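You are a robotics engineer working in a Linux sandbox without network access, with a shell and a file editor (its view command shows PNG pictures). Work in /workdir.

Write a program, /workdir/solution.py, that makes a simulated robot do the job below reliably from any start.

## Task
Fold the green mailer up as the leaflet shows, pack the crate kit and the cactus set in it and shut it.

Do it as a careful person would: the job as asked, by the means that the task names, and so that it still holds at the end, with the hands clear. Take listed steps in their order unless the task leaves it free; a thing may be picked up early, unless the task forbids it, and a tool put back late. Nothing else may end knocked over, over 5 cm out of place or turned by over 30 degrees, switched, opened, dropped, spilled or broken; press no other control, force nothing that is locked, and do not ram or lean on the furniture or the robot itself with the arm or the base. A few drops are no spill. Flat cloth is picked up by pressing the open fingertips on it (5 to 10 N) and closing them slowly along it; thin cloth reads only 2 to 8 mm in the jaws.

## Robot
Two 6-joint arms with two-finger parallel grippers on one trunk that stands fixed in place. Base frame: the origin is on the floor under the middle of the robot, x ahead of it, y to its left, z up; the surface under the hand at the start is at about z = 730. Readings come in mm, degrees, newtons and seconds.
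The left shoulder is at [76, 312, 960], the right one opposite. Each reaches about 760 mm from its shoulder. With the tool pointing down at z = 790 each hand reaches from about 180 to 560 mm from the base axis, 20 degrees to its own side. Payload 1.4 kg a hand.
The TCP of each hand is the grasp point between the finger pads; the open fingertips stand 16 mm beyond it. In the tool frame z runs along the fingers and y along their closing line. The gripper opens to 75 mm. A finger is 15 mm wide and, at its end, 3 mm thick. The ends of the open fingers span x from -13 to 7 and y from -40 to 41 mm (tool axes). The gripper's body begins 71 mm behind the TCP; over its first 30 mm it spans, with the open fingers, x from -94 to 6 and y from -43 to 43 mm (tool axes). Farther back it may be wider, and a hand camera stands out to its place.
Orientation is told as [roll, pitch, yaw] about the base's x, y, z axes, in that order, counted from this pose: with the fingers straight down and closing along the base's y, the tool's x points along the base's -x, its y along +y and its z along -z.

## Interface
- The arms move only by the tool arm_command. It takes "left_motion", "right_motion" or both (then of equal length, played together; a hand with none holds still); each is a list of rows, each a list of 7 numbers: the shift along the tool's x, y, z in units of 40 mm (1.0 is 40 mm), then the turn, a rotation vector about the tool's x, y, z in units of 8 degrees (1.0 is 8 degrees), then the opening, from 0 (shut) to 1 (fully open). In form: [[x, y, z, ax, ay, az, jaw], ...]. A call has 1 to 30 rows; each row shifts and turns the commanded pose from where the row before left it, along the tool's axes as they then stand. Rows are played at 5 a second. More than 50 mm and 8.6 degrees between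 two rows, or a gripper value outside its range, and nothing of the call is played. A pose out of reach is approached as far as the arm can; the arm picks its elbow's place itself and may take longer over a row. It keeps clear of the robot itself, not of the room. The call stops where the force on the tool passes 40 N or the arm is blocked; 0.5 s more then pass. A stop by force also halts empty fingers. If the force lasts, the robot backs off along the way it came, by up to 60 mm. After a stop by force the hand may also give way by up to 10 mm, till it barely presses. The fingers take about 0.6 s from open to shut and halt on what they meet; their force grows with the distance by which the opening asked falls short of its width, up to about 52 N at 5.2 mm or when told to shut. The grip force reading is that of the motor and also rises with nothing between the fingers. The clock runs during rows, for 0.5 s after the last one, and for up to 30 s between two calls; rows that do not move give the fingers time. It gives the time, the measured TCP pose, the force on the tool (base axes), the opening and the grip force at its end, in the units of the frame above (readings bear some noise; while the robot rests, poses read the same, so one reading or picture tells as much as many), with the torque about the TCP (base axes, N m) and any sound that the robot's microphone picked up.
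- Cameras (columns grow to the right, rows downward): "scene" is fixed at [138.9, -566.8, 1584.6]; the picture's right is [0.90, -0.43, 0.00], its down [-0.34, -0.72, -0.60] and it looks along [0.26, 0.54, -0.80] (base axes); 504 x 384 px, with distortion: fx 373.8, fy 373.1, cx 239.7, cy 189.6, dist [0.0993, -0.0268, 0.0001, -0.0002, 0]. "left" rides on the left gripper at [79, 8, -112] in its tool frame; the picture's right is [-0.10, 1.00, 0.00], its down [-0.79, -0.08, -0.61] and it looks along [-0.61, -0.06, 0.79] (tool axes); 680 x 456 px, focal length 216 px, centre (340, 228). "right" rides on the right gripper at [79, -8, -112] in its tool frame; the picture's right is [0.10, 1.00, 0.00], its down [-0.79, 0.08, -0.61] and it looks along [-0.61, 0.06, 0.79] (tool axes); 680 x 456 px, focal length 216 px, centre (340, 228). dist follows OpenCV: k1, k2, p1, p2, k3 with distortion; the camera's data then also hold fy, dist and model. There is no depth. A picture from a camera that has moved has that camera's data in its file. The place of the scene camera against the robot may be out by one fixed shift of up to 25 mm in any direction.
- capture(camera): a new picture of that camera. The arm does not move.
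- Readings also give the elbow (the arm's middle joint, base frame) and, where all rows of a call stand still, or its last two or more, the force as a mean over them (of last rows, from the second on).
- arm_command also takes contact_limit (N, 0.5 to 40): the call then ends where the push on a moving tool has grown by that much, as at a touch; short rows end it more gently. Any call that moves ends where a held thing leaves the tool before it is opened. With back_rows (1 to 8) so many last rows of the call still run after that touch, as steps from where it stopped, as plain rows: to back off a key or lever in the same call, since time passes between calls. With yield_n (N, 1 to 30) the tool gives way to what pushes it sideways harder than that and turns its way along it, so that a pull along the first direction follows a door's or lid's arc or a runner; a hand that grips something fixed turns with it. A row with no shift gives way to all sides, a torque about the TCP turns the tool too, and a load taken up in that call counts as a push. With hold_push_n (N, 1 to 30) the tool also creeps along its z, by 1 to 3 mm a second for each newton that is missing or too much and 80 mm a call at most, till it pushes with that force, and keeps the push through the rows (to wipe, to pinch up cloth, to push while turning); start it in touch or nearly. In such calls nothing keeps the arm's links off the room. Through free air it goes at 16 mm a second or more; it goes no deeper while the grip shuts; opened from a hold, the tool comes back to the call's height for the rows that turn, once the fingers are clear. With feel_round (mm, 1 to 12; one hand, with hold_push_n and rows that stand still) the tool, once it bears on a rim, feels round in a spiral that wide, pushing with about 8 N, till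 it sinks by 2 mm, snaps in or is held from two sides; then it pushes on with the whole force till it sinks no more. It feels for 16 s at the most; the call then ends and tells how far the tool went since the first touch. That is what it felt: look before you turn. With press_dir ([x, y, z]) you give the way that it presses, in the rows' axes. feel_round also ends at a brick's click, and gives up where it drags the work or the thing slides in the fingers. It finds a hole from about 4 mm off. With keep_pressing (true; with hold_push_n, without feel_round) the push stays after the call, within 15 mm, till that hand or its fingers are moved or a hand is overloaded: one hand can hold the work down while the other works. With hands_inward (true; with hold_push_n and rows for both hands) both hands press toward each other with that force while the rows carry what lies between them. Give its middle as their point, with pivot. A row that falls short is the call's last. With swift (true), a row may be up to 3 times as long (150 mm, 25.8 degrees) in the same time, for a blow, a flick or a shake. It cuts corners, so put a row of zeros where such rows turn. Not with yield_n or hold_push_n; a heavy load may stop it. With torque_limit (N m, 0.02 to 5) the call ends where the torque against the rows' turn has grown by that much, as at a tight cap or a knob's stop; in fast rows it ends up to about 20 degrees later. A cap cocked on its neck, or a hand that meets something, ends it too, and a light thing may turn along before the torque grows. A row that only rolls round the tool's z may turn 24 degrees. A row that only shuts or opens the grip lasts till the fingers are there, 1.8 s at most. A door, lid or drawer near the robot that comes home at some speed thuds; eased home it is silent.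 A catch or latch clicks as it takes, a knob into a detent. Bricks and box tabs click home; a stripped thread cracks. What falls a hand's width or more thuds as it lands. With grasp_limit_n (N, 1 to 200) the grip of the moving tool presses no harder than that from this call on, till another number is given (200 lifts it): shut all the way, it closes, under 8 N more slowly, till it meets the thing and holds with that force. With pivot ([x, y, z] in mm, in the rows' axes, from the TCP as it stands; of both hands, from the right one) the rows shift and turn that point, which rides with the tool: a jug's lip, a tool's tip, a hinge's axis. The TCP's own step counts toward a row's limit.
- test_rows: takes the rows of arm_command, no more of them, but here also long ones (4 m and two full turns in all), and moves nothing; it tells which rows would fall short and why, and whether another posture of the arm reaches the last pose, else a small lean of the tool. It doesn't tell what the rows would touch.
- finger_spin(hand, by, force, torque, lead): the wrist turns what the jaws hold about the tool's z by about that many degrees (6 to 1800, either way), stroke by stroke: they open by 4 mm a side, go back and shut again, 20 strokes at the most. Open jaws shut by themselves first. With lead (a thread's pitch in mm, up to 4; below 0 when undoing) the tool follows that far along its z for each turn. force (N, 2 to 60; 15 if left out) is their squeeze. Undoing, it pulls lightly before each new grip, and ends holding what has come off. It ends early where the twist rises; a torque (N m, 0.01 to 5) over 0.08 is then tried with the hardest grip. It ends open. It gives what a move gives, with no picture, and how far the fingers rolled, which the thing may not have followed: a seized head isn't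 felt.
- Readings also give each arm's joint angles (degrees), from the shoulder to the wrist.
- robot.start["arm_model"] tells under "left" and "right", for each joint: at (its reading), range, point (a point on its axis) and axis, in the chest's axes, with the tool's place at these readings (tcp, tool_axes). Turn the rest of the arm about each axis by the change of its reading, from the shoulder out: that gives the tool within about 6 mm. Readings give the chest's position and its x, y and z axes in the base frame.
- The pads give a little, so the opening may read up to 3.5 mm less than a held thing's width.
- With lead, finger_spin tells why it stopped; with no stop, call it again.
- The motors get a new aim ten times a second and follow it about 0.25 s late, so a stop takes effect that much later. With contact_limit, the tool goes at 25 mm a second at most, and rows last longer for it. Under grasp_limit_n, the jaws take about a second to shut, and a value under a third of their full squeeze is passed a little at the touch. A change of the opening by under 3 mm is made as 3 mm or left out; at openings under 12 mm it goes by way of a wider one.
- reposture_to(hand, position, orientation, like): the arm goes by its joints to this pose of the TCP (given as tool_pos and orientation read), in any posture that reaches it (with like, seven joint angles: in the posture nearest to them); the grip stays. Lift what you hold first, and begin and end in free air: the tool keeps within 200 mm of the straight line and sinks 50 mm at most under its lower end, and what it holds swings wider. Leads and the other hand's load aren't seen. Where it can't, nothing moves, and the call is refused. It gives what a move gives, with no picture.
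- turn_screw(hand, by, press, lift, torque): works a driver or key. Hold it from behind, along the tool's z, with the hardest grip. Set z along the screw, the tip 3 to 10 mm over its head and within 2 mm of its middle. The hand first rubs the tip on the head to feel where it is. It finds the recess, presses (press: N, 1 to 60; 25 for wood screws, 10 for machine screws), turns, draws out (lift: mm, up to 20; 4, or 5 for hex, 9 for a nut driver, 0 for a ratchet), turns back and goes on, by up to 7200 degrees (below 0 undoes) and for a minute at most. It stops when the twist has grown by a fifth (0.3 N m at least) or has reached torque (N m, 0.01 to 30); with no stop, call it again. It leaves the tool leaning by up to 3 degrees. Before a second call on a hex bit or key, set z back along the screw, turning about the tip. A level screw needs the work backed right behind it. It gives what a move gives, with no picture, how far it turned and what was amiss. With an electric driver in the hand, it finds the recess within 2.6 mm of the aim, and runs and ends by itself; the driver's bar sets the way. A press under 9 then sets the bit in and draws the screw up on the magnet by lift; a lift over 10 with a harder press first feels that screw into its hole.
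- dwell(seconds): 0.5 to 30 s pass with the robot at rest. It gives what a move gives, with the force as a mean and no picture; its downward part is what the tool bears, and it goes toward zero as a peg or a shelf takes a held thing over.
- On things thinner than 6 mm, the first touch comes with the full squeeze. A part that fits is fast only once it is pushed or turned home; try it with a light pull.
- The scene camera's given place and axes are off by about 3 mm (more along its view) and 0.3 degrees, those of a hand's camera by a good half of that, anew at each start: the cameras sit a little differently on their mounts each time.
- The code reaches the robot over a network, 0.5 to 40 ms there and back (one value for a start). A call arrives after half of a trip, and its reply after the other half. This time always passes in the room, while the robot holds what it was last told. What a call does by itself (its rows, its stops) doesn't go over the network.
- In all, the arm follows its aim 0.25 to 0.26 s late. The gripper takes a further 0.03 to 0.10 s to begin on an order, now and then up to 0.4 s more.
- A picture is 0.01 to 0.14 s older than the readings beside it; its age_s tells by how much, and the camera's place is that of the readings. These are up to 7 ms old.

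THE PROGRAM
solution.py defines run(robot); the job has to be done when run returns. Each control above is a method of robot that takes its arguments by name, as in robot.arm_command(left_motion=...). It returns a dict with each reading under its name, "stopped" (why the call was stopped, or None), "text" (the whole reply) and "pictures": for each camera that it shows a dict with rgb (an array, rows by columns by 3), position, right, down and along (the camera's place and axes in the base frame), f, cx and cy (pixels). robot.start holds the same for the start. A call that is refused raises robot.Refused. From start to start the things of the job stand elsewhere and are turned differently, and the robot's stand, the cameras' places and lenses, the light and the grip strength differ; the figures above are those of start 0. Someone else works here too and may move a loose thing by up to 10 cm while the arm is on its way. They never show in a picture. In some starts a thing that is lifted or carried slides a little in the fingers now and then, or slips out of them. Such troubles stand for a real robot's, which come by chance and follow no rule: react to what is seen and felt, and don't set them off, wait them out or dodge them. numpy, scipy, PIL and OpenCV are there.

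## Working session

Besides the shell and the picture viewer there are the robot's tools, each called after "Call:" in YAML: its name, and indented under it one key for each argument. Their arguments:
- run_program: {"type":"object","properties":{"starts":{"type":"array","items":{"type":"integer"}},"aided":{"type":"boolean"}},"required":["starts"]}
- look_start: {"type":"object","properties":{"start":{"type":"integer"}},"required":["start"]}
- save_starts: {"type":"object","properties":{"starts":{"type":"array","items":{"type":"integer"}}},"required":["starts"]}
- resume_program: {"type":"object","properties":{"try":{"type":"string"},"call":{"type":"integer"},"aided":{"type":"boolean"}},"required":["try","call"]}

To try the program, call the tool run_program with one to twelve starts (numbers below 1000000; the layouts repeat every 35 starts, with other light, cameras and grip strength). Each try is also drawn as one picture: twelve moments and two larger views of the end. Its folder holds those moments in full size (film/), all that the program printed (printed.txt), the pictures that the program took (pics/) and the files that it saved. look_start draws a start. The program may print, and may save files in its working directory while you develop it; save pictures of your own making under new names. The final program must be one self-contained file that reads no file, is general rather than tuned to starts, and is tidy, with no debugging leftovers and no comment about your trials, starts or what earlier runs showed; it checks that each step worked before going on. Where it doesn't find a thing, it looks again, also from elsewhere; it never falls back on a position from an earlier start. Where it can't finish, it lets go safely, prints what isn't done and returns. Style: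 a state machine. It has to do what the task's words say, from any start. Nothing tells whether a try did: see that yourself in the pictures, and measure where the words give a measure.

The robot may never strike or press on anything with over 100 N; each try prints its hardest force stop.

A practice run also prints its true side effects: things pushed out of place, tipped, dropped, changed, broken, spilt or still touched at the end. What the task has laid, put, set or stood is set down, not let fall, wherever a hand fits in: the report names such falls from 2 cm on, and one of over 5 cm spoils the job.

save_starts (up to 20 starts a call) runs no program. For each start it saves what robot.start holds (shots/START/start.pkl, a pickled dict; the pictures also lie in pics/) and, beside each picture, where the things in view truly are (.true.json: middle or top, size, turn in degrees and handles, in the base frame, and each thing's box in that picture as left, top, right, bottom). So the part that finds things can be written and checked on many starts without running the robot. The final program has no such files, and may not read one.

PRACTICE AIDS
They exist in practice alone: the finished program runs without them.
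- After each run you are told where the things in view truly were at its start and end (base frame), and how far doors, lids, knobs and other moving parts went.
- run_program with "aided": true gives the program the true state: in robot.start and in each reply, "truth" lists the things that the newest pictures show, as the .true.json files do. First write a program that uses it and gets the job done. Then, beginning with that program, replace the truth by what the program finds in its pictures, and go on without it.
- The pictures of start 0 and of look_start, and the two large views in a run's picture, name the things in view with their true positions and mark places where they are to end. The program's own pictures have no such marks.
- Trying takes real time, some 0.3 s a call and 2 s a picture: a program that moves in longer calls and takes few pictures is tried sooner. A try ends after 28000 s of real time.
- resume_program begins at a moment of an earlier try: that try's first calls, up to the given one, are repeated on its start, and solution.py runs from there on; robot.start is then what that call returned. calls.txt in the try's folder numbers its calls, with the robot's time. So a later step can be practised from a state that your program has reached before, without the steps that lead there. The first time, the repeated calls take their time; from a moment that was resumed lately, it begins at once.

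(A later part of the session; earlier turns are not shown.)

```bash
cd /workdir && cat src/a_core.py src/e_hand.py
```

```text
"""Folds a roll-end mailer, packs two small boxes in it and shuts it."""
import re
from collections import namedtuple
from contextlib import suppress
from functools import partial

import cv2
import numpy as np
from scipy.optimize import least_squares, minimize

# ---------------------------------------------------------------- geometry
TABLE_Z = 730.0
TIP = 16.0  # the fingertips stand this far beyond the TCP
DOWN = np.diag([-1.0, 1.0, -1.0])
EX, EY, EZ = np.eye(3)
HANDS = ("left", "right")


class Trouble(Exception):
    """A step that did not work."""


def vec(*a):
    return np.array(a, float)


def unit(v):
    v = np.asarray(v, float)
    return v / np.linalg.norm(v)


def rotv(v):
    """Rotation matrix of a rotation vector in radians."""
    return cv2.Rodrigues(np.asarray(v, float))[0]


def logm(R):
    return cv2.Rodrigues(np.ascontiguousarray(R))[0].ravel()


def turn(axis, deg):
    return rotv(np.asarray(axis, float) * np.radians(deg))


def from_rpy(r, p, y):
    return turn(EZ, y) @ turn(EY, p) @ turn(EX, r) @ DOWN


def to_rpy(R):
    M = R @ DOWN.T
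    return np.degrees([np.arctan2(M[2, 1], M[2, 2]), -np.arcsin(M[2, 0]), np.arctan2(M[1, 0], M[0, 0])])


def sin(deg):
    return np.sin(np.radians(deg))


def cos(deg):
    return np.cos(np.radians(deg))


def wrap(deg):
    return (deg + 180.0) % 360.0 - 180.0


def tool_frame(along, back):
    """Tool axes: fingers along `along`, the camera's side toward `back`."""
    z = unit(along)
    x = unit(np.asarray(back, float) - z * (z @ back))
    return np.column_stack([x, np.cross(z, x), z])


# ---------------------------------------------------------------- one arm
JOINTS = [0, 1, 3, 4, 5, 6]
GAIN = vec(80, 80, 80, 10, 10, 10)  # N m per radian
LAG = vec(0.17, 0.6, 0.3, 0.25, 0.35, 0.2)  # degrees that friction holds a joint back
# points on the gripper's body and its camera, from the fingertips; they keep ahead of or above the robot's stand
BODY = np.vstack([np.mgrid[-96:9:26, -46:47:23, -120:-84:35].reshape(3, -1).T, np.mgrid[6:103:24, -24:25:24, -160:-111:48].reshape(3, -1).T])
STAND_X, STAND_Z = 190.0, 880.0
# calibration: joint offsets, camera shift and turn, sag under weight, backlash
CAL_MEAN = np.r_[np.zeros(12), 0, 0.03, 0.08, 0.35, 0.1, 0, -0.12, np.zeros(5)]
CAL_SPREAD = np.r_[[2.0] * 6, [1.5] * 3, [0.2] * 3, 0.01, 0.03, 0.06, 0.2, 0.2, 0.01, [0.08] * 6]


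class Arm:
    """Kinematics of one arm, with the difference between read and true pose."""

    def __init__(self, start, side):
        model = start["arm_model"][side]
        chest = np.array(start["chest position"], float)
        self.side = side
        self.sign = 1 if side == "left" else -1
        self.q0 = np.array(model["at"])[JOINTS]
        self.limits = np.array(model["range"])[JOINTS]
        self.points = np.array(model["point"])[JOINTS] + chest
        self.axes = np.array([unit(a) for a in np.array(model["axis"])[JOINTS]])
        self.tcp0 = np.array(model["tcp"]) + chest
        u, _, vt = np.linalg.svd(np.array(model["tool_axes"]).T)
        self.rot0 = u @ vt
        self.cal = CAL_MEAN.copy()
        self.way = np.zeros(6)  # the way that each joint last went
        self.lag = LAG.copy()
        self.jaw = 1.0
        self.q = self.q0.copy()
        self.read(start)
        self.sync()

    def chain(self, q):
        R, t = np.eye(3), np.zeros(3)
        points, axes = np.zeros((6, 3)), np.zeros((6, 3))
        for i in range(6):
            points[i], axes[i] = R @ self.points[i] + t, R @ self.axes[i]
            step = rotv(self.axes[i] * np.radians(q[i] - self.q0[i]))
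            t = t + R @ (self.points[i] - step @ self.points[i])
            R = R @ step
        return R @ self.tcp0 + t, R @ self.rot0, points, axes

    def fk(self, q):
        return self.chain(q)[:2]

    def ik(self, p, R, q=None):
        """Joint angles for a TCP pose, or None."""
        if q is None:
            d = p - self.points[0]
            q = vec(-self.sign * np.degrees(np.arctan2(d[1], d[0])), 45, 70, 50, 90, 0)
            Rq = self.fk(q)[1]
            q[5] = self.sign * np.degrees(np.arctan2(R[:, 0] @ Rq[:, 1], R[:, 0] @ Rq[:, 0])) * (Rq[:, 2] @ self.chain(q)[3][5]) * self.sign
        q = np.array(q, float)
        for _ in range(40):
            pc, Rc, points, axes = self.chain(q)
            err = np.r_[p - pc, 200 * logm(R @ Rc.T)]
            if np.abs(err).max() < 0.02:
                return q
            jac = np.vstack([np.cross(axes, pc - points).T, 200 * axes.T])
            dq = np.degrees(np.linalg.solve(jac.T @ jac + 25 * np.eye(6), jac.T @ err))
            q = q + dq * min(1.0, 25 / np.abs(dq).max())
        return None

    def margin(self, q):
        """Degrees from the nearest joint limit."""
        if q is None:
            return -99.0
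        return min((q - self.limits[:, 0]).min(), (self.limits[:, 1] - q).min())

    def weight_torque(self, q):
        p, R, pts, axes = self.chain(q)
        middles = [(pts[1] + pts[2]) / 2, (pts[2] + pts[3]) / 2, pts[4], p - R @ vec(40, 0, 110)]
        torque = np.zeros(6)
        for middle, kg, n in zip(middles, (1.3, 1.0, 0.8, 0.7), (2, 3, 4, 6)):
            d = middle - pts[:n]
            torque[:n] += 0.0098 * kg * (d[:, 0] * axes[:n, 1] - d[:, 1] * axes[:n, 0])
        return torque

    def slack(self, q, way, cal=None, torque=None):
        """True minus read joint angles."""
        cal = self.cal if cal is None else cal
        torque = self.weight_torque(q) if torque is None else torque
        return cal[:6] + cal[12:18] * torque + cal[18:24] * way

    def read(self, reply):
        s = self.side
        self.read_pose = np.array(reply[s + "_tool_pos"], float), from_rpy(*reply[s + "_orientation"])
        rough = np.array(reply[s + "_joint angles"], float)[JOINTS]
        fine = self.ik(*self.read_pose, rough)
        self.q = rough if fine is None else (rough + fine) / 2
        self.gap = reply[s + "_finger_gap"]
        self.force = np.array(reply[s + "_wrist_force"], float)

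    def sync(self):
        """Takes the commanded pose to be where the arm is."""
        self.cmd = self.read_pose
        self.q_cmd = self.q.copy()
        self.q_aim = self.q.copy()
        self.push = np.zeros(4)
        self.trim = np.zeros(6)  # how far the commands lead, to bear an unforeseen load

    def pose(self):
        """True place of the fingertips and the tool's axes."""
        return self.pose_at(self.q)

    def pose_at(self, q):
        p, R = self.fk(q + self.slack(q, self.way))
        return p + TIP * R[:, 2], R

    def aim(self):
        return self.pose_at(self.q_aim)

    def hulls(self, whole):
        """Corner points of convex pieces that enclose the hand, or the whole arm."""
        tip, R = self.pose()

        def slab(x0, x1, y0, y1, z):
            return [tip + R @ vec(x, y, -z) for x in (x0, x1) for y in (y0, y1)]

        half = self.gap / 2
        out = [slab(-96, 8, -46, 46, 85) + slab(-96, 8, -46, 46, 120), slab(-80, -8, -36, 36, 120) + slab(-80, -8, -36, 36, 175)]
        for s in (-1, 1):
            knee = slab(-28, 7, s * half, s * (half + 13), 35)
            out += [slab(-8, 7, s * half, s * (half + 4), -1) + knee, knee + slab(-90, 7, s * half * 0.3, s * (half * 0.3 + 34), 85)]
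        if self.jaw == 0 and self.gap > 30:  # a pack in the fingers
            out.append(slab(-52, 52, -half - 3, half + 3, -28) + slab(-52, 52, -half - 3, half + 3, 30))
        if whole:
            out.append(slab(-20, 102, -24, 24, 112) + slab(-20, 102, -24, 24, 160))
            joints = self.chain(self.q + self.cal[:6])[2]
            ball = 55 * np.vstack([np.eye(3), -np.eye(3), np.mgrid[-1:2:2, -1:2:2, -1:2:2].reshape(3, -1).T * 0.58])
            out += [np.vstack([a + ball, b + ball]) for a, b in zip(joints, joints[1:])]
        return [np.array(points) for points in out]

    def solve(self, tip, R, q=None):
        """Joint readings at which the fingertips truly have this pose, or None."""
        q = self.ik(tip - TIP * R[:, 2], R, q)
        if q is None:
            return None
        return q - self.slack(q - self.slack(q, self.way), self.way)

    def reach(self, tip, R):
        """How much room a pose leaves to the joints' limits, to a straight elbow, to the table and to the stand."""
        q, (x, _, z) = self.solve(tip, R), (tip + BODY @ R.T).T
        if q is None:
            return -99.0
        return min(self.margin(q), q[2] / 3, z.min() - TABLE_Z, np.maximum(x - STAND_X, z - STAND_Z).min() / 2)

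    def reaching(self, tip, pitch=0.0, twist=np.eye(3)):
        """Tool axes that point away from the shoulder, pitched no farther than it takes to get there; or None."""
        bearing = np.degrees(np.arctan2(*(tip - self.points[0])[1::-1]))
        tools = (turn(EZ, bearing) @ turn(EY, pitch - more) @ twist @ DOWN for more in range(0, 65, 5))
        return next((R for R in tools if self.reach(tip, R) > 8), None)

    def row(self, q, push, jaw):
        """The next row: aims at joint angles q, ahead of friction, pushing with `push` newtons."""
        self.way = np.clip(self.way + (q - self.q_aim) / 0.1, -1, 1)
        self.q_aim, self.push, self.jaw = q, push, jaw
        return self.row_to(q + self.way * self.lag + self.trim + self.wind_up(q, push))

    def wind_up(self, q, push):
        if not push.any():
            return np.zeros(6)
        p, R, points, axes = self.chain(q)
        spot = p + TIP * R[:, 2] + push[3] * R[:, 1]
        return np.degrees(np.cross(axes, spot - points) @ push[:3] / 1000 / GAIN)

    def row_to(self, q_cmd):
        q_cmd = np.clip(q_cmd, self.limits[:, 0] + 0.5, self.limits[:, 1] - 0.5)
        p0, R0 = self.cmd
        p, R = self.fk(q_cmd)
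        shift, spin = R0.T @ (p - p0), np.degrees(logm(R0.T @ R))
        share = min(1.0, 49 / max(np.linalg.norm(shift), 1e-9), 8.5 / max(np.linalg.norm(spin), 1e-9))
        shift, spin = shift * share, spin * share
        self.cmd = p0 + R0 @ shift, R0 @ rotv(np.radians(spin))
        self.q_cmd = q_cmd
        return [float(x) for x in (*(shift / 40), *(spin / 8), self.jaw)]

    def learn_lag(self):
        """At rest in free air: notes how far each joint stays behind its command."""
        seen = np.clip((self.q_cmd - self.q) * self.way, 0.4 * LAG, 1.8 * LAG)
        moved = (np.abs(self.way) > 0.99) & (np.abs(self.q_aim - self.q) < 0.8)
        self.lag += 0.15 * moved * (seen - self.lag)

    def mend_row(self):
        """A row that takes out what is left between aim and reading."""
        err = self.q_aim - self.q
        q_cmd = self.q_cmd.copy()
        for j in np.flatnonzero(np.abs(err) > vec(0.06, 0.06, 0.07, 0.12, 0.15, 0.3)):
            way = np.sign(err[j])
            if way * (self.q_cmd[j] - self.q[j]) > 0.5 * self.lag[j]:
                q_cmd[j] += err[j]
            else:
                q_cmd[j] = self.q_aim[j] + 0.9 * way * self.lag[j]
            self.way[j] = way
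        return self.row_to(q_cmd)


class Way:
    """A waypoint: fingertips' place, tool axes, and how to get there."""

    def __init__(self, tip=None, R=None, jaw=None, push=None, speed=30.0, rows=1, joints=False):
        self.tip, self.R, self.jaw, self.push = tip, R, jaw, push
        self.speed, self.rows, self.joints = speed, rows, joints


# ---------------------------------------------------------------- both arms
class Rig:
    """Plays waypoints on both arms."""

    def __init__(self, robot):
        self.robot = robot
        self.reply = robot.start
        self.arm = {side: Arm(robot.start, side) for side in HANDS}
        self.clicks = 0
        self.scene_mend = None

    def plan(self, arm, ways):
        """Joint angles, push and opening for each row of a list of waypoints."""
        steps = []
        q, push, jaw = arm.q_aim, arm.push, arm.jaw
        tip, R = arm.aim()
        for way in ways:
            tip1 = tip if way.tip is None else np.asarray(way.tip, float)
            R1 = R if way.R is None else way.R
            push1 = push if way.push is None else np.r_[way.push, 0.0][:4]
            jaw1 = jaw if way.jaw is None else way.jaw
            spin = logm(R.T @ R1)
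            n = max(way.rows, np.linalg.norm(tip1 - tip) / way.speed,
                    np.degrees(np.linalg.norm(spin)) / min(7.0, way.speed * 0.6))
            q_from, q_to = q, arm.solve(tip1, R1) if way.joints else None
            if way.joints:
                if arm.margin(q_to) < 1:
                    raise Trouble("the %s hand cannot reach %s" % (arm.side, np.round(tip1)))
                poses = [arm.fk(q + (q_to - q) * k / 8) for k in range(9)]
                n = max([n] + [8 * max(np.linalg.norm(b[0] - a[0]) / way.speed,
                                       np.degrees(np.linalg.norm(logm(a[1].T @ b[1]))) / 7)
                               for a, b in zip(poses, poses[1:])])
            n = int(np.ceil(n - 1e-6))
            for k in range(1, n + 1):
                s = k / n
                if way.joints:
                    q = q_from + (q_to - q_from) * s
                elif way.tip is not None or way.R is not None:
                    q = arm.solve(tip + (tip1 - tip) * s, R @ rotv(spin * s), q)
                    if arm.margin(q) < 0.5:
                        raise Trouble("the %s hand cannot reach %s" % (arm.side, np.round(tip1)))
                steps.append((q, push + (push1 - push) * s, jaw + (jaw1 - jaw) * s))
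            tip, R, push, jaw = tip1, R1, push1, jaw1
        return steps

    def take_in(self, reply):
        self.reply = reply
        self.clicks += reply["text"].count("click")
        for arm in self.arm.values():
            arm.read(reply)

    def send(self, rows, carrying=False, **options):
        """Plays rows and tells how many were done: fewer if the fingers lost touch or a pose was just missed."""
        self.take_in(self.robot.arm_command(**{side + "_motion": r for side, r in rows.items()}, **options))
        stop, text = self.reply["stopped"], self.reply["text"]
        short = re.search(r"row (\d+):[^)]*short by ([\d.]+) mm and ([\d.]+)", text)
        if not stop and not short:
            return max(len(r) for r in rows.values())
        if not stop:
            for side in HANDS:
                (self.halt if side in rows else self.anchor)(side)
            if max(float(short[2]), float(short[3])) > 7:
                raise Trouble("a pose is out of reach")
            return int(short[1])
        for arm in self.arm.values():  # a stop resets the commanded poses of both arms
            arm.cmd = arm.read_pose
        for side in rows:
            self.arm[side].sync()
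        if carrying or "left the tool" not in stop:
            raise Trouble("a move was cut short: " + stop)
        for side in set(HANDS) - set(rows):
            self.send({side: [self.arm[side].row_to(self.arm[side].q_cmd) for _ in range(3)]})
        return int(re.search(r"stopped in row (\d+)", text + "stopped in row 1")[1]) - 1

    def move(self, left=(), right=(), free=False, **options):
        """Plays the waypoints; `free` says that the hands end in free air, `carrying` that a thing must stay in them."""
        plans = {side: self.plan(self.arm[side], ways) for side, ways in zip(HANDS, (left, right)) if ways}
        first, total, stops = 0, max(len(p) for p in plans.values()), 0
        while first < total:
            count = min(30, total - first)
            rows = {}
            for side, steps in plans.items():
                arm = self.arm[side]
                if first < len(steps):
                    part = [arm.row(*step) for step in steps[first:first + count]]
                    rows[side] = part + [[0.0] * 6 + [arm.jaw]] * (count - len(part))
            done = self.send(rows, **options)
            first, stops = first + done, stops + (done < count)
            if stops > 10:
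                raise Trouble("a move keeps being cut short")
        if free:
            for side in plans:
                self.arm[side].learn_lag()

    def go(self, side, *ways, **options):
        self.move(**{side: ways}, **options)

    def settle(self, *sides, within=0.8, tries=3):
        """In free air: corrects until the fingertips are where they were aimed."""
        for _ in range(tries):
            off = [s for s in sides if np.linalg.norm(self.arm[s].pose()[0] - self.arm[s].aim()[0]) > within]
            if not off:
                return
            self.send({s: [self.arm[s].mend_row()] for s in off})

    def anchor(self, side):
        """Gives the commanded pose outright, since rows only tell its changes and their errors add up."""
        place, R = self.arm[side].cmd
        with suppress(self.robot.Refused):
            self.take_in(self.robot.reposture_to(hand=side, position=place.tolist(), orientation=to_rpy(R).tolist(),
                                                 like=self.reply[side + "_joint angles"]))

    def halt(self, side):
        """Lets an arm stay where it is, without pushing."""
        self.arm[side].sync()
        self.anchor(side)

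    def wait(self, seconds):
        self.take_in(self.robot.dwell(seconds=seconds))

    def picture(self, name):
        return self.robot.capture(camera=name)["pictures"][name]

    def look(self, name):
        return View(name, self.picture(name), self.arm, self.scene_mend)


# ---------------------------------------------------------------- a hand at work on the mailer
OPEN = 75.0
NO_PUSH = (0, 0, 0)


def lean(pitch=0.0, roll=0.0, spin=0.0):
    """Tool axes in a hand's own box axes: the body leans to the front by pitch and outward by roll;
    spin takes the camera from the front to the outside."""
    return turn(EY, roll) @ turn(EX, pitch) @ turn(EZ, spin) @ tool_frame(-EZ, -EY)


def heel(R):
    """How far a fingertip's lowest corner lies under its middle."""
    return 6.0 * abs(R[2, 0]) + 3.0 * abs(R[2, 1])


def bear(R, force):
    """A push on the table that leans a little the way the fingers point, which the wrist bears more stiffly."""
    return force * vec(0.4 * R[0, 2], 0.4 * R[1, 2], -1)


class Hand:
    """Moves one arm in the mailer's axes, with u counted toward the arm's own side."""

    def __init__(self, rig, side, box):
        self.rig, self.side, self.box = rig, side, box
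        self.arm = rig.arm[side]
        self.flip = vec(SIGN[side], 1, 1)
        self.R, self.gap = lean(), OPEN
        self.rest = vec(270, self.arm.sign * 380, 900)

    def to(self, spot=None, R=None, gap=None, push=None, finger=0, shut=False, **how):
        """A waypoint for the fingertips' middle, or for the outer (1) or inner (-1) finger's pad."""
        self.R = self.R if R is None else R
        self.gap = self.gap if gap is None else gap
        way = Way(jaw=0.0 if shut else None if gap is None else min(1.0, gap / OPEN), **how)
        if spot is not None:
            way.tip = self.box.at(*(self.flip * (spot + self.R[:, 1] * finger * self.gap / 2)))
            way.R = self.box.R @ (self.flip[:, None] * self.R * vec(1, self.flip[0], 1))
        if push is not None:
            way.push = np.r_[self.box.toward(*(self.flip * push)), -self.flip[0] * finger * self.gap / 2]
        return way

    def on(self, name, u, v, off=0.0, angles=()):
        """A point `off` mm outside a panel's outer face, and the way into that face; u, v as on the flat blank."""
        R, p = Mailer((0, 0, 0), {**self.box.angle, **dict(angles)}).frames()[name]
        return self.flip * (R @ (self.flip * (u, v, -off)) + p - TABLE_Z * EZ), self.flip * R[:, 2]

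    def go(self, *ways, **options):
        self.rig.go(self.side, *ways, **options)

    def where(self, finger=0):
        tip, R = self.arm.pose()
        return self.flip * self.box.local(tip - R[:, 1] * self.flip[0] * finger * self.arm.gap / 2)

    def axes(self):
        """The tool's true axes, in the hand's own box axes."""
        return self.flip[:, None] * (self.box.R.T @ self.arm.pose()[1]) * vec(1, self.flip[0], 1)

    def trace(self, ways, step=2):
        """Follows waypoints under load, leaning harder where the tool stays behind."""
        arm = self.arm
        for k in range(0, len(ways), step):
            self.go(*ways[k:k + step])
            most = np.degrees(vec(3.0, 3.0, 3.0, 1.2, 1.0, 0.4) / GAIN)
            arm.trim = np.clip(arm.trim + 0.6 * (arm.q_aim - arm.q), -most, most)

    def follow(self, ways, within=5.0, tries=3):
        """Goes from waypoint to waypoint under load, each till it is reached; tells how far off the last one it is."""
        for way in ways:
            for _ in range(tries):
                self.trace([way])
                off = np.linalg.norm(self.arm.pose()[0] - way.tip)
                if off < within:
                    break
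        return off

    def ease(self):
        """Stops pushing."""
        self.arm.trim = np.zeros(6)
        self.go(self.to(push=NO_PUSH, rows=2))

    def rise(self, height):
        """Stops pushing and goes straight up to this height, if it is lower."""
        self.arm.trim = np.zeros(6)
        tip = self.arm.aim()[0]
        top = vec(*tip[:2], max(tip[2], TABLE_Z + height))
        return [Way(push=NO_PUSH, rows=2 if self.arm.push.any() else 1), Way(top, speed=15)]

    def back(self, distance):
        """A waypoint straight back along the fingers from where the hand is aimed."""
        tip, R = self.arm.aim()
        return Way(tip - distance * R[:, 2], speed=15)

    def travel(self, spot, R, gap, height, finger=0):
        """Waypoints up to a height, across, and to a place in free air."""
        over = self.to(vec(spot[0], spot[1], max(height, spot[2])), R, gap, finger=finger)
        over.joints = np.linalg.norm(over.tip - self.arm.aim()[0]) > 150
        return self.rise(height) + [over, self.to(spot, finger=finger, speed=15)]

    def press(self, u, v, R, gap, force, height=40):
        """Presses the card on the table."""
        w = CARD + heel(R)
        self.go(*self.travel(vec(u, v, w + 12), R, gap, height), self.to(vec(u, v, w), speed=5),
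                self.to(push=bear(R, force), rows=3))

    def parked(self):
        return np.linalg.norm(self.arm.aim()[0] - self.rest) < 30

    def park(self, height=120):
        if not self.parked():
            self.go(*self.rise(height), Way(self.rest, DOWN, joints=True), free=True, grasp_limit_n=200)
            self.rig.anchor(self.side)

    def peel(self, crease, way, length, R, top, press):
        """Raises a flat flap: one finger stands by its crease, the other pinches its edge, and the hand rolls."""
        way, inset = vec(*way, 0), 9.0
        axis, span = np.cross(way, EZ), length + inset
        foot = 1 if R[:, 1] @ way > 0 else -1
        pivot = vec(*crease, CARD + heel(R)) - inset * way
        level = turn(axis, -1 - np.degrees(CARD / span)) @ R
        push = bear(R, press) - 2 * way
        self.go(*self.travel(pivot + 6 * EZ, level, span + 6, 40, foot), free=True)
        self.rig.settle(self.side)
        self.go(self.to(pivot, finger=foot, speed=4), self.to(push=bear(R, press), finger=0.6 * foot, rows=3))
        self.go(self.to(pivot, gap=span, finger=foot, shut=True), self.to(push=push, finger=0.6 * foot, rows=6),
                grasp_limit_n=0.5 * press)
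        rep("pinch %.1f" % self.rig.reply[self.side + "_grasp_force"], self, finger=foot)
        ways = []
        for angle in (1.5, 3, 4.5, 6, 9, *np.linspace(14, top, 5)):
            chord = vec(inset + length * cos(angle), length * sin(angle))
            rolled = turn(axis, np.degrees(np.arctan2(*chord[::-1]))) @ level
            ways.append(self.to(pivot + EZ * 2 * sin(angle), rolled, np.hypot(*chord), push, foot, shut=True, speed=10))
        self.go(*ways)
        rep("rolled", self, finger=foot)
        if self.arm.gap > span - 16:
            self.rig.wait(4)
        self.go(self.to(push=bear(R, press), finger=foot, gap=min(OPEN, span + 8)), self.to(rows=3), self.to(push=NO_PUSH, rows=3),
                self.to(pivot + 45 * EZ, turn(axis, 0.5 * top) @ R, finger=foot, speed=15))
        self.go(self.to(), grasp_limit_n=200)
```

```bash
cd /workdir && cat src/f_job.py src/g_1.py src/g_2.py src/g_3.py src/g_4.py
```

```text
# ---------------------------------------------------------------- the job
# Calibration views: shift from the blank's middle (ahead, to the own side, up), then roll, pitch and spin.
VIEWS = [(0, 110, 110, 0, -20, -60), (-20, 40, 60, 15, -20, -20), (0, -30, 70, -20, -25, 20),
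         (20, 20, 110, 0, -5, 60), (70, 60, 60, 25, -25, 50), (-50, 130, 50, -25, 0, 0), (40, 120, 130, 20, -35, -40)]
MIDDLE = (0, 60, 0)
WEIGHT, GYRATION = vec(0, 50, 0), 120.0  # where the flat blank's weight lies, and how widely it is spread
PUSHES = [(182, -51, 0, 1), (-182, 51, 0, -1), (75, 218, -1, 0), (-132, -72, 1, 0)]  # edges that turn it left, and the way to push
# Views in search of a pack: the hand's place (ahead, to its own side), pitch and opening, and the middle of what it searches.
SEARCHES = [(450, 230, -18, 1, (530, 170)), (560, 190, -35, 1, (640, 120)), (330, 230, -5, 0, (410, 170)), (520, 300, -25, 0, (600, 220))]
DEEP, SIDELONG = (28, 22), (42, 50)  # grips on the front wall: the fingertips' height, and the hand's lean
# A state of the job: what it does, the creases that it moves, the test that it worked, how often it may be tried,
# and whether the standing mailer has to be in the middle for it.
State = namedtuple("State", "name action ranges worked tries at_home", defaults=(None, None, 4, True))


class Job:
    def __init__(self, robot):
        self.rig = Rig(robot)
        self.mishaps = (Trouble, robot.Refused)
        self.box = Mailer((420, 0, 0))
        self.packs, self.views = packs(), []
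        self.edge = None  # the table surely reaches this near
        self.flat_place = self.home = None  # where both hands reach all of the flat blank, and of the standing mailer
        self.locked, self.packed = set(), []
        self.heard = 0  # clicks before the side now worked on was raised
        self.holder = None  # the hand that last held the mailer steady
        self.set_down = None  # while something is held aloft: the hand, and the waypoints that put it down
        self.left, self.right = (Hand(self.rig, side, self.box) for side in HANDS)

    def pair(self, side):
        """The hand on that side, and the other one."""
        return (self.left, self.right) if side == "left" else (self.right, self.left)

    def find(self):
        homes = {hand.side: [Way(hand.rest, DOWN, jaw=0, joints=True)] for hand in (self.left, self.right)}
        self.rig.move(**homes, free=True)
        self.rig.scene_mend = None
        view = self.rig.look("scene")
        self.box.search([view], 250, 180)
        share, first = self.box.fit([view]), Mailer(self.box.place)
        if share < LIKELY:
            self.look_around()
        self.calibrate(first.place if share > SURE else None)
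        after = Mailer(first.place)
        still = after.fit([View("scene", self.rig.picture("scene"), self.rig.arm)])
        note("stayed", first.place, after.place, share, still)
        if share > LIKELY and (still < 0.7 * share or np.abs((after.place - first.place) * (1, 1, 3)).max() > 10):
            raise Trouble("the blank moved while it was measured")
        self.edge = self.box.place[0] - 120
        nearest = np.clip(self.box.at(*MIDDLE)[0] - 15, 345, 365)  # nor is it pushed far beyond where it lay
        self.flat_place = vec(np.clip(self.edge + 65, nearest, 405), 0, -90)
        self.home = vec(np.clip(self.edge + 45, 402, 415), 0, -90)

    def look_around(self):
        """Searches the whole table for the mailer with the hands' cameras."""
        for hand in (self.left, self.right):
            hand.go(*hand.rise(170), Way(vec(400, 170 * hand.arm.sign, 930), from_rpy(0, -10, 0), joints=True), free=True)
            view, seen = self.rig.look(hand.side), Mailer((420, 0, 0), self.box.angle)
            hand.park()
            seen.search([view], 250, 180)
            if seen.fit([view]) > LIKELY:
                self.box.place = seen.place
                return
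        raise Trouble("the mailer is not in sight")

    def calibrate(self, rough):
        shots, touches = [], []
        for arm in self.rig.arm.values():
            arm.cal = CAL_MEAN.copy()
        for hand in (self.left, self.right):
            arm, s = hand.arm, hand.arm.sign
            for dx, dy, dz, roll, pitch, spin in VIEWS:
                tip = np.maximum(self.box.at(0, 0, dz), (350, -999, 0)) + vec(dx, s * dy, 0)
                R = arm.reaching(tip, pitch, turn(EX, s * roll) @ turn(EZ, s * spin))
                if R is None:
                    continue
                hand.go(Way(tip, R, joints=True), free=True)
                view, seen = self.rig.look(hand.side), Mailer(self.box.place)
                seen.search([view], 60, 12)
                matches = lock_on(view, seen)
                if matches:
                    shots.append((view, matches))
            self.box.place = calibrate(self.rig.arm, shots, touches, self.box.place, rough)
            if sum(view.arm is arm for view, _ in shots) < 4:
                raise Trouble("the %s camera's views of the blank do not agree" % hand.side)
            for ahead, aside, spin in ((0, 40, -25), (-10, 110, 30)):
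                spot = self.card_near(np.maximum(self.box.at(0, 0, 0), (350, -999, 0)) + vec(ahead, s * aside, 0))
                R = arm.reaching(spot + 30 * EZ, 0, turn(EZ, s * spin))
                if R is None:
                    continue
                hand.go(Way(spot + 30 * EZ, R, joints=True), Way(spot - 10 * EZ, speed=8))
                touches.append((hand.side, arm.q.copy(), arm.way.copy(), TABLE_Z + CARD + heel(R) - 0.25 * arm.force[2]))
                hand.go(Way(spot + 30 * EZ))
            hand.park(60)
        self.box.place = calibrate(self.rig.arm, shots, touches, self.box.place, rough)
        view = self.rig.look("scene")
        R, p = view.R, view.p
        seen = Mailer(self.box.place)
        seen.search([view], 60, 6)
        seen.fit([view])
        view.p = p + self.box.at(0, 0, 0) - seen.at(0, 0, 0)
        if lock_on(view, self.box, shift=15, tilt=1.5):
            self.rig.scene_mend = view.R @ R.T, view.p - p

    def card_near(self, point):
        """The nearest place that is well inside the flat blank."""
        u, v, _ = self.box.local(point)
        spots = [self.box.at(np.clip(u, -180, 180), np.clip(v, -25, 25), 0),
                 self.box.at(np.clip(u, -55, 55), np.clip(v, -80, 220), 0)]
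        return min(spots, key=lambda p: np.linalg.norm(p - point))

    def observe(self, cameras, ranges=(), shift=10.0):
        """Takes pictures and finds the mailer's place and the creases named in `ranges`."""
        self.views = views = [self.rig.look(name) for name in cameras]
        note("before", views=views, job=self, quiet=True)
        share = self.box.locate(views, dict(ranges), shift, SURE if len(views) > 1 else LIKELY + 0.05)
        note("seen", "".join(c[0] for c in cameras), share, job=self, ranges=ranges)
        return share

    def stroke(self, paths, costs, gap, press):
        """Slides the fingertips along the path on the table that suits best; gives the hand and the path's number."""
        choices = []
        for number, (path, cost) in enumerate(zip(paths, costs)):
            x, y, _ = np.transpose(path)
            cost += max(0.0, self.edge + 15 - x.min()) + 0.05 * max(0.0, np.abs(y).max() - 200) + 0.02 * abs(x[0] - 330)
            for hand in (self.left, self.right):
                for yaw in range(-90, 91, 45):
                    for pitch in (-30, -20, -10, 0, 10):
                        R = from_rpy(0, pitch, yaw)
                        room = min(15, *(hand.arm.reach(p, R) for p in (path[0] + 40 * EZ, path[0], path[-1] + 40 * EZ)))
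                        ease = room - 50 * (room < 4) - 0.1 * abs(pitch) - 0.03 * abs(yaw) + 0.01 * hand.arm.sign * y[0]
                        choices.append((ease - cost, len(choices), hand, R, number))
        _, _, hand, R, number = max(choices)
        path = [p + EZ * heel(R) for p in paths[number]]
        self.pair(hand.side)[1].park()
        push = np.r_[unit(path[-1] - path[0])[:2] * 0.35 * press, -press]
        hand.go(*hand.rise(40), Way(path[0] + 40 * EZ, R, jaw=gap / OPEN, joints=True), Way(path[0], speed=10),
                Way(push=(0, 0, -press), rows=3), *[Way(p, push=push, speed=8) for p in path[1:]], Way(rows=1))
        note("stroke", hand.side, number, to_rpy(R), path[0], path[-1], hand.arm.pose()[0])
        here = np.r_[hand.arm.pose()[0][:2], path[-1][2]]
        hand.go(Way(here, push=(0, 0, -0.7 * press), rows=2), Way(push=NO_PUSH, rows=2), Way(here + 30 * EZ, speed=15))
        return hand, number

    def drag(self, shift):
        """Drags the blank under two fingertips, which slip a little."""
        shift = np.r_[shift, 0] * min(1.1, 90 / np.linalg.norm(shift))
        first = self.box.at(0, 10, CARD) - shift / 4
        hand, _ = self.stroke([[first, first + shift]], [0.0], 70, 12)
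        self.box.place = self.box.place + shift * 0.75
        return hand

    def swing(self, spin, middle, doubts):
        """Turns the blank by pushing one of its edges, best one that takes its middle toward the place wanted."""
        box, paths, ends, s = self.box, [], [], np.sign(spin)
        for u, v, *way in PUSHES:
            spot, way = vec(s * u, v, 0), vec(s * way[0], way[1], 0)
            centre = box.at(*(WEIGHT + GYRATION ** 2 / np.cross(spot - WEIGHT, way)[2] * np.cross(EZ, way)))
            paths.append([centre + turn(EZ, t) @ (box.at(*spot) - centre) for t in np.linspace(-3 * s, spin + 2.5 * s, 5)])
            ends.append(Mailer(np.r_[(centre + turn(EZ, spin) @ (box.at(0, 0, 0) - centre))[:2], box.place[2] + spin]))
        hand, number = self.stroke(paths, doubts + [0.15 * np.linalg.norm(end.at(*MIDDLE) - middle) for end in ends], 0, 4)
        box.place = ends[number].place
        return hand, number

    def overlook(self, hand):
        """Finds the flat blank from above."""
        x, y, _ = self.box.at(*MIDDLE)
        tip = vec(np.clip(x - 70, 340, 420), np.clip(y, -60, 60) + 60 * hand.arm.sign, TABLE_Z + 110)
        hand.go(Way(tip, hand.arm.reaching(tip, -10), joints=True), free=True)
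        self.views = [self.rig.look(hand.side)]
        self.box.search(self.views, 48, 16)
        share = self.box.fit(self.views)
        note("moved", share, views=self.views, job=self)
        if share < SURE:
            raise Trouble("the blank is not where it was slid to")

    def bring(self, goal, slack=1):
        """Slides the flat blank to a place, turning it about its middle; wide turns are made midway between the packs."""
        between = np.clip(np.mean([pack.place[1] for pack in self.packs]), -110, 110)
        doubts = np.zeros(len(PUSHES))
        for _ in range(30):
            spin = wrap(goal[2] - self.box.place[2])
            middle = Mailer(goal).at(*MIDDLE) + EY * between * (abs(spin) > 45)
            shift = (middle - self.box.at(*MIDDLE))[:2]
            if np.linalg.norm(shift) > (40 if abs(spin) > 3 * slack else 12 * slack):
                self.overlook(self.drag(shift))
            elif abs(spin) > 3 * slack:
                hand, number = self.swing(np.clip(spin, -24, 24), middle, doubts)
                self.overlook(hand)
                doubts[number] += 8 * (abs(wrap(goal[2] - spin - self.box.place[2])) < 0.3 * min(abs(spin), 24))
            else:
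                return
        raise Trouble("the blank does not slide into place")

    def fold_front(self):
        if self.box.angle["front"] < 20:
            self.bring(self.flat_place, 2)
        if self.box.angle["front"] < 11:
            self.peel_front()
        self.flip_front()

    def peel_front(self):
        actor, R = self.right, lean(0, 25, 90)
        self.left.park()
        actor.go(*actor.travel(vec(60, -80, 50), R, OPEN, 60), free=True)
        self.observe(["right"])
        actor.peel((58, -HALF_V), (0, -1), FRONT_V - HALF_V, R, 48, 23)
        self.box.angle["front"] = 14
        self.observe(["right"], {"front": (0, 40)})
        if self.box.angle["front"] < 9:
            raise Trouble("the front wall does not lift")

    def flip_front(self):
        actor, holder, box = self.right, self.left, self.box
        R = lean(8, 28, 90)
        holder.press(60, 24, lean(3), OPEN, 24, 75)

        def contact(angle):
            out, over = vec(0, -cos(angle), sin(angle)), vec(0, sin(angle), cos(angle))
            hinge = vec(60, -HALF_V, CARD / 2)
            if angle < 80:
                spot = hinge + 57.5 * out - 15 * EZ + vec(0, 2, 0)
                spot[2] = max(spot[2], heel(R) + 0.5)
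            else:
                spot = hinge + 43 * out - 1.5 * over - EZ * heel(R) * cos(angle)
            return spot, 3.6 * over - out * np.interp(angle, (30, 60), (5, 0))

        first = box.angle["front"]
        spot, push = contact(first)
        actor.go(*actor.travel(spot + vec(0, -7, 0), R, OPEN, 45 + 0.5 * first, -1), actor.to(spot, finger=-1, speed=4),
                 actor.to(push=vec(0, 5, 0), finger=-1, rows=2))
        rep("at edge", actor, holder, finger=-1)
        angles = [t for t in (25, 35, 45, 55, 65, 80, 95, 110, 125, 136, 146) if t > first]
        actor.go(*[actor.to(spot, R, push=push, finger=-1, speed=8) for spot, push in map(contact, angles)])
        aim = angles[-1]
        for _ in range(5):  # as far as the ears let it go without bending back
            _, v, w = actor.where(-1)
            aim += np.clip(2 * (138.5 - np.degrees(np.arctan2(w - CARD / 2, -v - HALF_V))), -4, min(8, 166 - aim))
            actor.go(actor.to(contact(aim)[0], finger=-1, rows=3))
        note("aim", aim)
        self.rig.wait(13)
        rep("held", actor, holder, finger=-1)
        box.angle["front"] = 85
        actor.go(*[actor.to(contact(t)[0], push=NO_PUSH, finger=-1, speed=12) for t in (140, 120, 100, 80)],
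                 actor.to(vec(60, -75, 60), finger=-1))
        holder.park()
        actor.park()

    @staticmethod
    def check_grip(hand, name, least=0.8, most=6.0):
        if not least < hand.arm.gap < most:
            raise Trouble("the fingers missed the " + name)

    def wall_grip(self, hand, u, tip=0.0, shift=(0, 0, 0), grip=DEEP, **how):
        """A waypoint for fingers on both faces of the front wall, which leans out by `tip` more than at rest."""
        slant, (height, roll) = 90 - self.box.angle["front"] + tip, grip
        return hand.to(vec(u, -HALF_V - height * sin(slant), CARD / 2 + height * cos(slant)) + shift,
                       turn(EX, slant) @ lean(0, roll, 90), **how)

    def take_wall(self, hand, u, grip=DEEP):
        """Comes down the front wall's slant and grips it."""
        slant = 90 - self.box.angle["front"]
        over = vec(u + 15, -HALF_V - 72 * sin(slant), CARD / 2 + 72 * cos(slant))
        hand.go(*hand.travel(over, turn(EX, slant) @ lean(0, grip[1], 90), 40, 80), self.wall_grip(hand, u, grip=grip, speed=10), free=True)
        self.rig.settle(hand.side, within=1.5)
        hand.go(hand.to(gap=0, rows=4), grasp_limit_n=200)
        rep("took", hand)
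        self.check_grip(hand, "front wall")

    def hold_wall(self, hand, u, grip=DEEP):
        """Grips the front wall, stands it upright and presses the mailer on the table."""
        self.take_wall(hand, u, grip)
        self.holder, self.box.angle["front"] = hand, 86
        hand.go(self.wall_grip(hand, u, grip=grip, push=(0, 0, -6), speed=5, rows=3))

    def fold_back(self):
        self.raise_back()
        self.set_back()

    def raise_back(self):
        actor, holder, box = self.right, self.left, self.box

        def fork(rise, angle, u=62, shift=(0, 0, 0), **how):
            out, share = vec(0, cos(angle), sin(angle)), angle / 90
            hinge = vec(u, -HALF_V, CARD / 2) + 2 * HALF_V * vec(0, cos(rise), sin(rise))
            return actor.to(hinge + 115 * out + shift, tool_frame(-vec(1, -0.2 + 0.22 * share, 0.12 + 0.22 * share), -out), **how)

        up, R, first = vec(0, -15, 70), lean(30), box.angle["back"] + box.angle["lid"] / 2
        place = np.maximum(self.flat_place, (380, 0, -90))
        actor.park()
        if first < 28:
            self.take_wall(holder, 25)
            self.set_down = holder, [self.wall_grip(holder, 25, speed=10)]
            lift = [self.wall_grip(holder, 25, 0, (0, 0, 15), speed=8)]
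            if place[0] > box.place[0] + 20:  # the higher it hangs, the less far back its end reaches
                lift.append(self.wall_grip(holder, 25, 15, (0, -5, 88), speed=10))
            box.place = place
            holder.go(*lift, self.wall_grip(holder, 25, 29, up, speed=10))
            actor.go(*actor.rise(110), fork(0, first, 175, up + vec(0, -20, 14), gap=OPEN, joints=True), fork(0, first, shift=up, speed=15))
            actor.go(actor.to(gap=0, rows=4), grasp_limit_n=200)
            self.check_grip(actor, "lid", most=14)
            self.rig.move(left=[self.wall_grip(holder, 25, 17, rows=8)], right=[fork(16, 16 + first, rows=8)])
            self.set_down = actor, [fork(0, 22, speed=10)]
            rep("handed", actor, holder)
            holder.go(holder.to(gap=36, rows=3), self.wall_grip(holder, 40, 17, (0, -10, 45), speed=12),
                      self.wall_grip(holder, 40, 8, (0, -8, 85), speed=12), holder.to(vec(20, 0, 105), R, speed=15),
                      holder.to(vec(20, 8, 50), gap=OPEN, speed=12))
            rep("released", actor, holder)
            holder.go(holder.to(vec(20, -3, 24), speed=12))
            self.rig.move(left=[holder.to(vec(20, -3, CARD + heel(R)), rows=6), holder.to(push=bear(R, 18), rows=3)],
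                          right=[fork(0, 31, push=(0, -0.8, 1.4), rows=6), actor.to(rows=3)])
            self.set_down = None
        else:
            self.shift_to(place)
            holder.press(20, -3, R, OPEN, 18, 85)
            actor.go(*actor.rise(110), fork(0, first, 175, (0, 0, 14), gap=OPEN, joints=True), fork(0, first, speed=15))
        actor.go(*[fork(0, t, shift=5 * vec(0, -sin(t), cos(t)), gap=20, push=1.8 * vec(0, -sin(t), cos(t)), speed=10)
                   for t in (45, 60, 75, 88) if t > min(first, 80)])
        actor.go(actor.to(gap=0, rows=4))
        rep("up", actor, holder)
        self.check_grip(actor, "lid", most=14)
        far = np.linalg.norm(actor.where()[1:] - (HALF_V, CARD / 2))
        box.angle["back"] = 75
        self.rig.move(left=[holder.to(push=NO_PUSH, rows=3), holder.to(vec(30, -25, 85), speed=12), holder.to(vec(90, -40, 200), speed=25)],
                      right=[actor.to(push=NO_PUSH, rows=3)])
        actor.go(actor.to(actor.where() + vec(0, -5, 25), push=NO_PUSH, speed=10))
        out = -actor.axes()[:, 0]
        spot = (actor.where() + (140 - far) * unit(out * (0, 1, 1))) * (0, 1, 1) + 15 * EX
        self.take_lid(holder, spot, np.degrees(np.arctan2(out[2], out[1])))
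        actor.go(actor.to(gap=45, push=NO_PUSH, rows=3), actor.back(90))
        actor.park()

    def take_lid(self, hand, spot, angle):
        """Grips the standing lid from above, over the tuck flap."""
        R = turn(EX, angle - 90) @ lean(0, 34, 90)
        hand.go(*hand.travel(spot - 90 * R[:, 2], R, OPEN, 200), hand.to(spot, speed=15), free=True)
        hand.go(hand.to(gap=0, rows=4))
        rep("lid", hand)
        self.check_grip(hand, "lid")

    def set_back(self, top=144):
        """Tips the gripped lid over the base, which bears on the table, until the back crease has set."""
        hand, box = self.left, self.box

        def tipped(rise, wall, load, **how):
            lid = wall + 7 * load
            spot = vec(15, -HALF_V, CARD / 2) + sum(r * vec(0, cos(t), sin(t)) for r, t in ((97, rise), (58, wall), (82, lid)))
            return hand.to(spot, turn(EX, lid - 90) @ lean(0, 34, 90), push=(0, 0, -2.5 * load), **how)

        box.place = self.home.copy()
        self.set_down = hand, [tipped(1, 86, 0, speed=10)]
        hand.go(tipped(45, 98, 0, speed=10), tipped(60, 120, 0, speed=10))
        for rise, wall in ((40, 124), (20, 128), (0, 132), (0, top)):
            hand.go(tipped(rise, wall, 1, speed=8))
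        self.rig.wait(15)
        rep("held", hand)
        box.angle["back"] = 85
        hand.go(tipped(0, 120, 0.6, speed=10), tipped(1, 100, 0.3, speed=10), tipped(1, 86, 0, speed=10))
        self.set_down = None
        hand.go(hand.to(gap=50, rows=3), hand.back(85))
        hand.park()

    def let_go(self, hand):
        hand.go(hand.to(push=NO_PUSH, rows=2), hand.to(gap=44, rows=3), hand.back(55))
        self.box.angle["front"] = min(self.box.angle["front"], 89.5 if self.locked else 80)
        hand.park(100)

    def lid_grip(self, hand, wall, lift=0.0, tip=0.0, **how):
        """A waypoint for fingers on both faces of the standing lid, with the back wall at this angle."""
        spot = hand.on("lid", 25, LID_V + 84, -CARD / 2, {"back": wall})[0]
        return hand.to(spot + lift * EZ, turn(EX, wall + tip + self.box.angle["lid"] - 90) @ lean(0, 42, 90), **how)

    def hold_lid(self, hand, wall=86):
        """Takes the standing lid from above and stands the back wall nearly upright on the table."""
        R = turn(EX, 6) @ lean(0, 42, 90)
        spot = hand.on("lid", 25, LID_V + 84, -CARD / 2)[0] + 8 * EY
        hand.go(*hand.travel(spot - 85 * R[:, 2], R, OPEN, 200), hand.to(spot, speed=15), free=True)
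        hand.go(self.lid_grip(hand, wall, speed=8), hand.to(gap=0, rows=6), hand.to(push=(0, 0, -4), rows=3), grasp_limit_n=200)
        self.holder, self.box.angle["back"] = hand, wall
        rep("lid", hand)
        self.check_grip(hand, "lid")

    def leave_lid(self, hand):
        R = turn(EX, 6) @ lean(0, 42, 90)
        hand.go(hand.to(push=NO_PUSH, rows=2), hand.to(gap=OPEN, rows=3), hand.to(hand.where() - 85 * R[:, 2] + 8 * EY, R, speed=15))
        hand.park()

    def fold_ear(self, side, end):
        actor, holder = self.pair(side)
        name = "%s %s ear" % (side, end)
        if end == "back":
            self.hold_lid(holder)
        else:
            self.hold_wall(holder, 38)
        self.hover(actor, {"back": (65, 95)})
        self.push_ear(actor, name)
        actor.park()
        (self.leave_lid if end == "back" else self.let_go)(holder)

    def push_ear(self, hand, name):
        """Pushes an ear round its crease with the shut fingers, and holds it until the crease has set."""
        back = "back" in name
        top = 157 if back else 144

        def contact(angle, load=0.0, shift=(0, 0, 0), **how):
            spot, inward = hand.on(name, EAR_U + 34, 60 if back else -67, 5, {name: angle})
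            R = turn(EZ, np.interp(angle, (0, 90, 150), (10, -25, -46))) @ lean(0, 52) if back else lean(0, 44, 90)
            spot[2] = 16 if back else 19
            return hand.to(spot + shift, R, 0, load * inward, **how)

        first = self.box.angle[name] - 25
        away = vec(55, 5, 30) if back else vec(20, -5, 55)
        hand.go(*hand.rise(70), contact(first, shift=away, speed=20), contact(first, speed=12))
        for t in (*np.arange(first + 35, top - 10, 25), top):
            if hand.follow([contact(t, 1.5, speed=8)], 6, 2) > 12:
                break
        else:
            self.rig.wait(12)
        rep("%.0f" % t, hand)
        self.box.angle[name] = 0.6 * t
        hand.ease()
        hand.go(*[contact(a, speed=10) for a in np.linspace(t - 25, min(t - 30, 70), 3)],
                contact(min(t - 30, 70), shift=(40, 0, 35), speed=15))

    def hover(self, hand, ranges):
        """Looks at the mailer from over the hand's own side of it."""
        hand.go(*hand.travel(vec(175, -10, 90), lean(10, 28), 0, 90), free=True)
        return self.observe([hand.side], ranges, 10)

    @staticmethod
    def under_side(hand, angle, reach=108, shift=(0, 0, 0), **how):
        """A waypoint for the shut fingers under the side panel at this angle, so far from its crease."""
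        outer = hand.side + " outer"
        spot = hand.on(outer, HALF_U + reach, -3, 5, {outer: angle})[0]
        return hand.to(spot + shift, lean(28, np.interp(angle, (30, 90), (50, 40))), 0, **how)

    def raise_side(self, side):
        """Lifts the mailer by its lid to get the fingers under the side panel, and bends that up."""
        actor, holder = self.pair(side)
        under, self.heard = partial(self.under_side, actor), self.rig.clicks
        self.hold_lid(holder, 85)
        self.hover(actor, {"back": (60, 95)})
        actor.go(under(0, 150, (0, 0, 50), speed=20), free=True)
        self.set_down = holder, [self.lid_grip(holder, 85, speed=8)]
        holder.go(self.lid_grip(holder, 86, 54, 3, push=NO_PUSH, speed=8))
        self.rig.settle(holder.side, within=2)
        actor.go(under(0, 145, (0, 0, 20), speed=12), under(0, 108, (0, 0, 18), speed=10), under(0, 108, (0, 0, 46), speed=8))
        self.rig.move(**{side: [under(30, rows=8)], holder.side: [self.lid_grip(holder, 84, 8, rows=8)]})
        self.rig.settle(holder.side, within=2)
        self.set_down = None
        holder.go(self.lid_grip(holder, 84, push=(0, 0, -4), rows=4))
        actor.go(*[under(t, speed=12) for t in (45, 60, 78)], actor.to(rows=10))
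        rep("raised", actor, holder)
        actor.go(*[under(t, speed=15) for t in (60, 45, 30)], under(28, 160, speed=15))
        self.box.angle[side + " outer"] = 40
        actor.park()
        holder.go(self.lid_grip(holder, 89, speed=4), holder.to(rows=5))
        self.leave_lid(holder)

    def roll_side(self, side):
        """Rolls the raised side panel over the ears and pinches it till its tab is in the slot."""
        actor, holder = self.pair(side)
        outer, top, inner = (side + part for part in (" outer", " top", " inner"))
        under, first = partial(self.under_side, actor), dict(self.box.angle)

        def over(angle, **how):
            roll = np.interp(angle, (0, 60, 90, 120, 150), (40, 27, 25, 19, 10))
            spot, inward = actor.on(inner, INNER_U + 42, -3, np.interp(angle, (60, 130), (4, 0)),
                                    {outer: 90, top: min(angle, 90), inner: max(0, angle - 90)})
            gap = max(0.0, (np.interp(angle, (0, 45, 90, 130), (80, 94, 93, 87)) - spot[0]) / cos(roll))
            return actor.to(spot, lean(33, roll), gap, inward * np.interp(angle, (90, 140), (1.5, 0)), finger=-1, **how)

        if first["back"] < 77:
            self.hold_lid(holder, 89)
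            self.leave_lid(holder)
        self.hold_wall(holder, 38, SIDELONG)
        if first[top] + first[inner] < 45:
            low = max(first[outer] - 15, 10)
            actor.go(*actor.rise(110), under(low, 160, (25, 0, 20), joints=True), under(low, 150, speed=15), under(low, speed=10),
                     *[under(t, speed=12) for t in (30, 45, 60, 75, 88) if t > min(first[outer], 80)])
            self.box.angle.update({outer: 80, top: first[top] + 5, inner: first[inner] + 5})
            angles = (15, 40, 65, 90, 110, 130, 146)
        else:
            actor.go(*actor.rise(110), actor.to(vec(190, -3, 70), lean(28, 45), OPEN, finger=1, joints=True),
                     *[actor.to(vec(u, -3, w), finger=1, speed=12) for u, w in ((165, 40), (135, 26), (92, 40))])
            self.box.angle[outer] = 80
            angles = (90, 110, 130, 146)
        rep("up", actor, holder)
        self.observe([side], {outer: (0, 95), "back": (65, 95)}, 6)
        if self.box.angle[outer] < 60:
            raise Trouble("the %s wall did not rise" % side)
        actor.go(*[over(t, speed=8) for t in angles])
        self.box.angle.update({outer: 60, top: 45, inner: 40})
        rep("over", actor, holder, finger=-1)
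        if not self.lock_tab(actor):
            raise Trouble("the %s tab is not in its slot" % side)
        self.box.angle.update({name: 89.5 for name in (outer, side + " front ear", side + " back ear")})
        self.box.angle.update({top: 84, inner: 96, "front": 88, "back": 88})
        self.locked.add(side)
        actor.park()
        self.let_go(holder)

    def lock_tab(self, hand):
        """Pinches the doubled wall, its tab riding over the base, rocks the hand to hook the tab into its slot, and
        presses the wall's top; tells whether the tab has clicked home."""
        def pinch(w, roll, gap, **how):
            return hand.to(vec(75, -3, w), lean(33, roll), gap, finger=-1, shut=True, **how)

        hand.go(hand.to(vec(53, -3, 18), lean(33, -7), 37, NO_PUSH, finger=-1, speed=4))
        hand.go(pinch(20, -7, 15, rows=8), pinch(20, 0, 10, rows=4), grasp_limit_n=25)
        rep("shut", hand, finger=-1)
        hooked = hand.arm.gap < 13
        if hooked:
            hand.go(hand.to(push=(0, 0, -14), rows=3), pinch(18, -16, 20, rows=8), pinch(18, 0, 10, rows=6))
            rep("rocked", hand, finger=-1)
        hand.go(hand.to(push=NO_PUSH, rows=2), hand.to(gap=30, rows=3), hand.to(vec(80, -25, 85), lean(33, 10), 36, speed=12), free=True)
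        rep("left", hand)
        R = lean(10, 4, 90)
        for u in (78, 73, 83) * hooked:
            if self.rig.clicks > self.heard:
                break
            hand.go(hand.to(vec(u, -4, 85), R, 0, speed=15), hand.to(vec(u, -2, 70), speed=8), free=True)
            self.rig.settle(hand.side)
            hand.go(hand.to(vec(u, -2, 61), speed=4), hand.to(push=bear(R, 22), rows=6), hand.to(rows=2))
            rep("pressed", hand)
            hand.go(hand.to(push=NO_PUSH, rows=4), hand.to(vec(u, -4, 85), speed=10))
        return self.rig.clicks > self.heard
```

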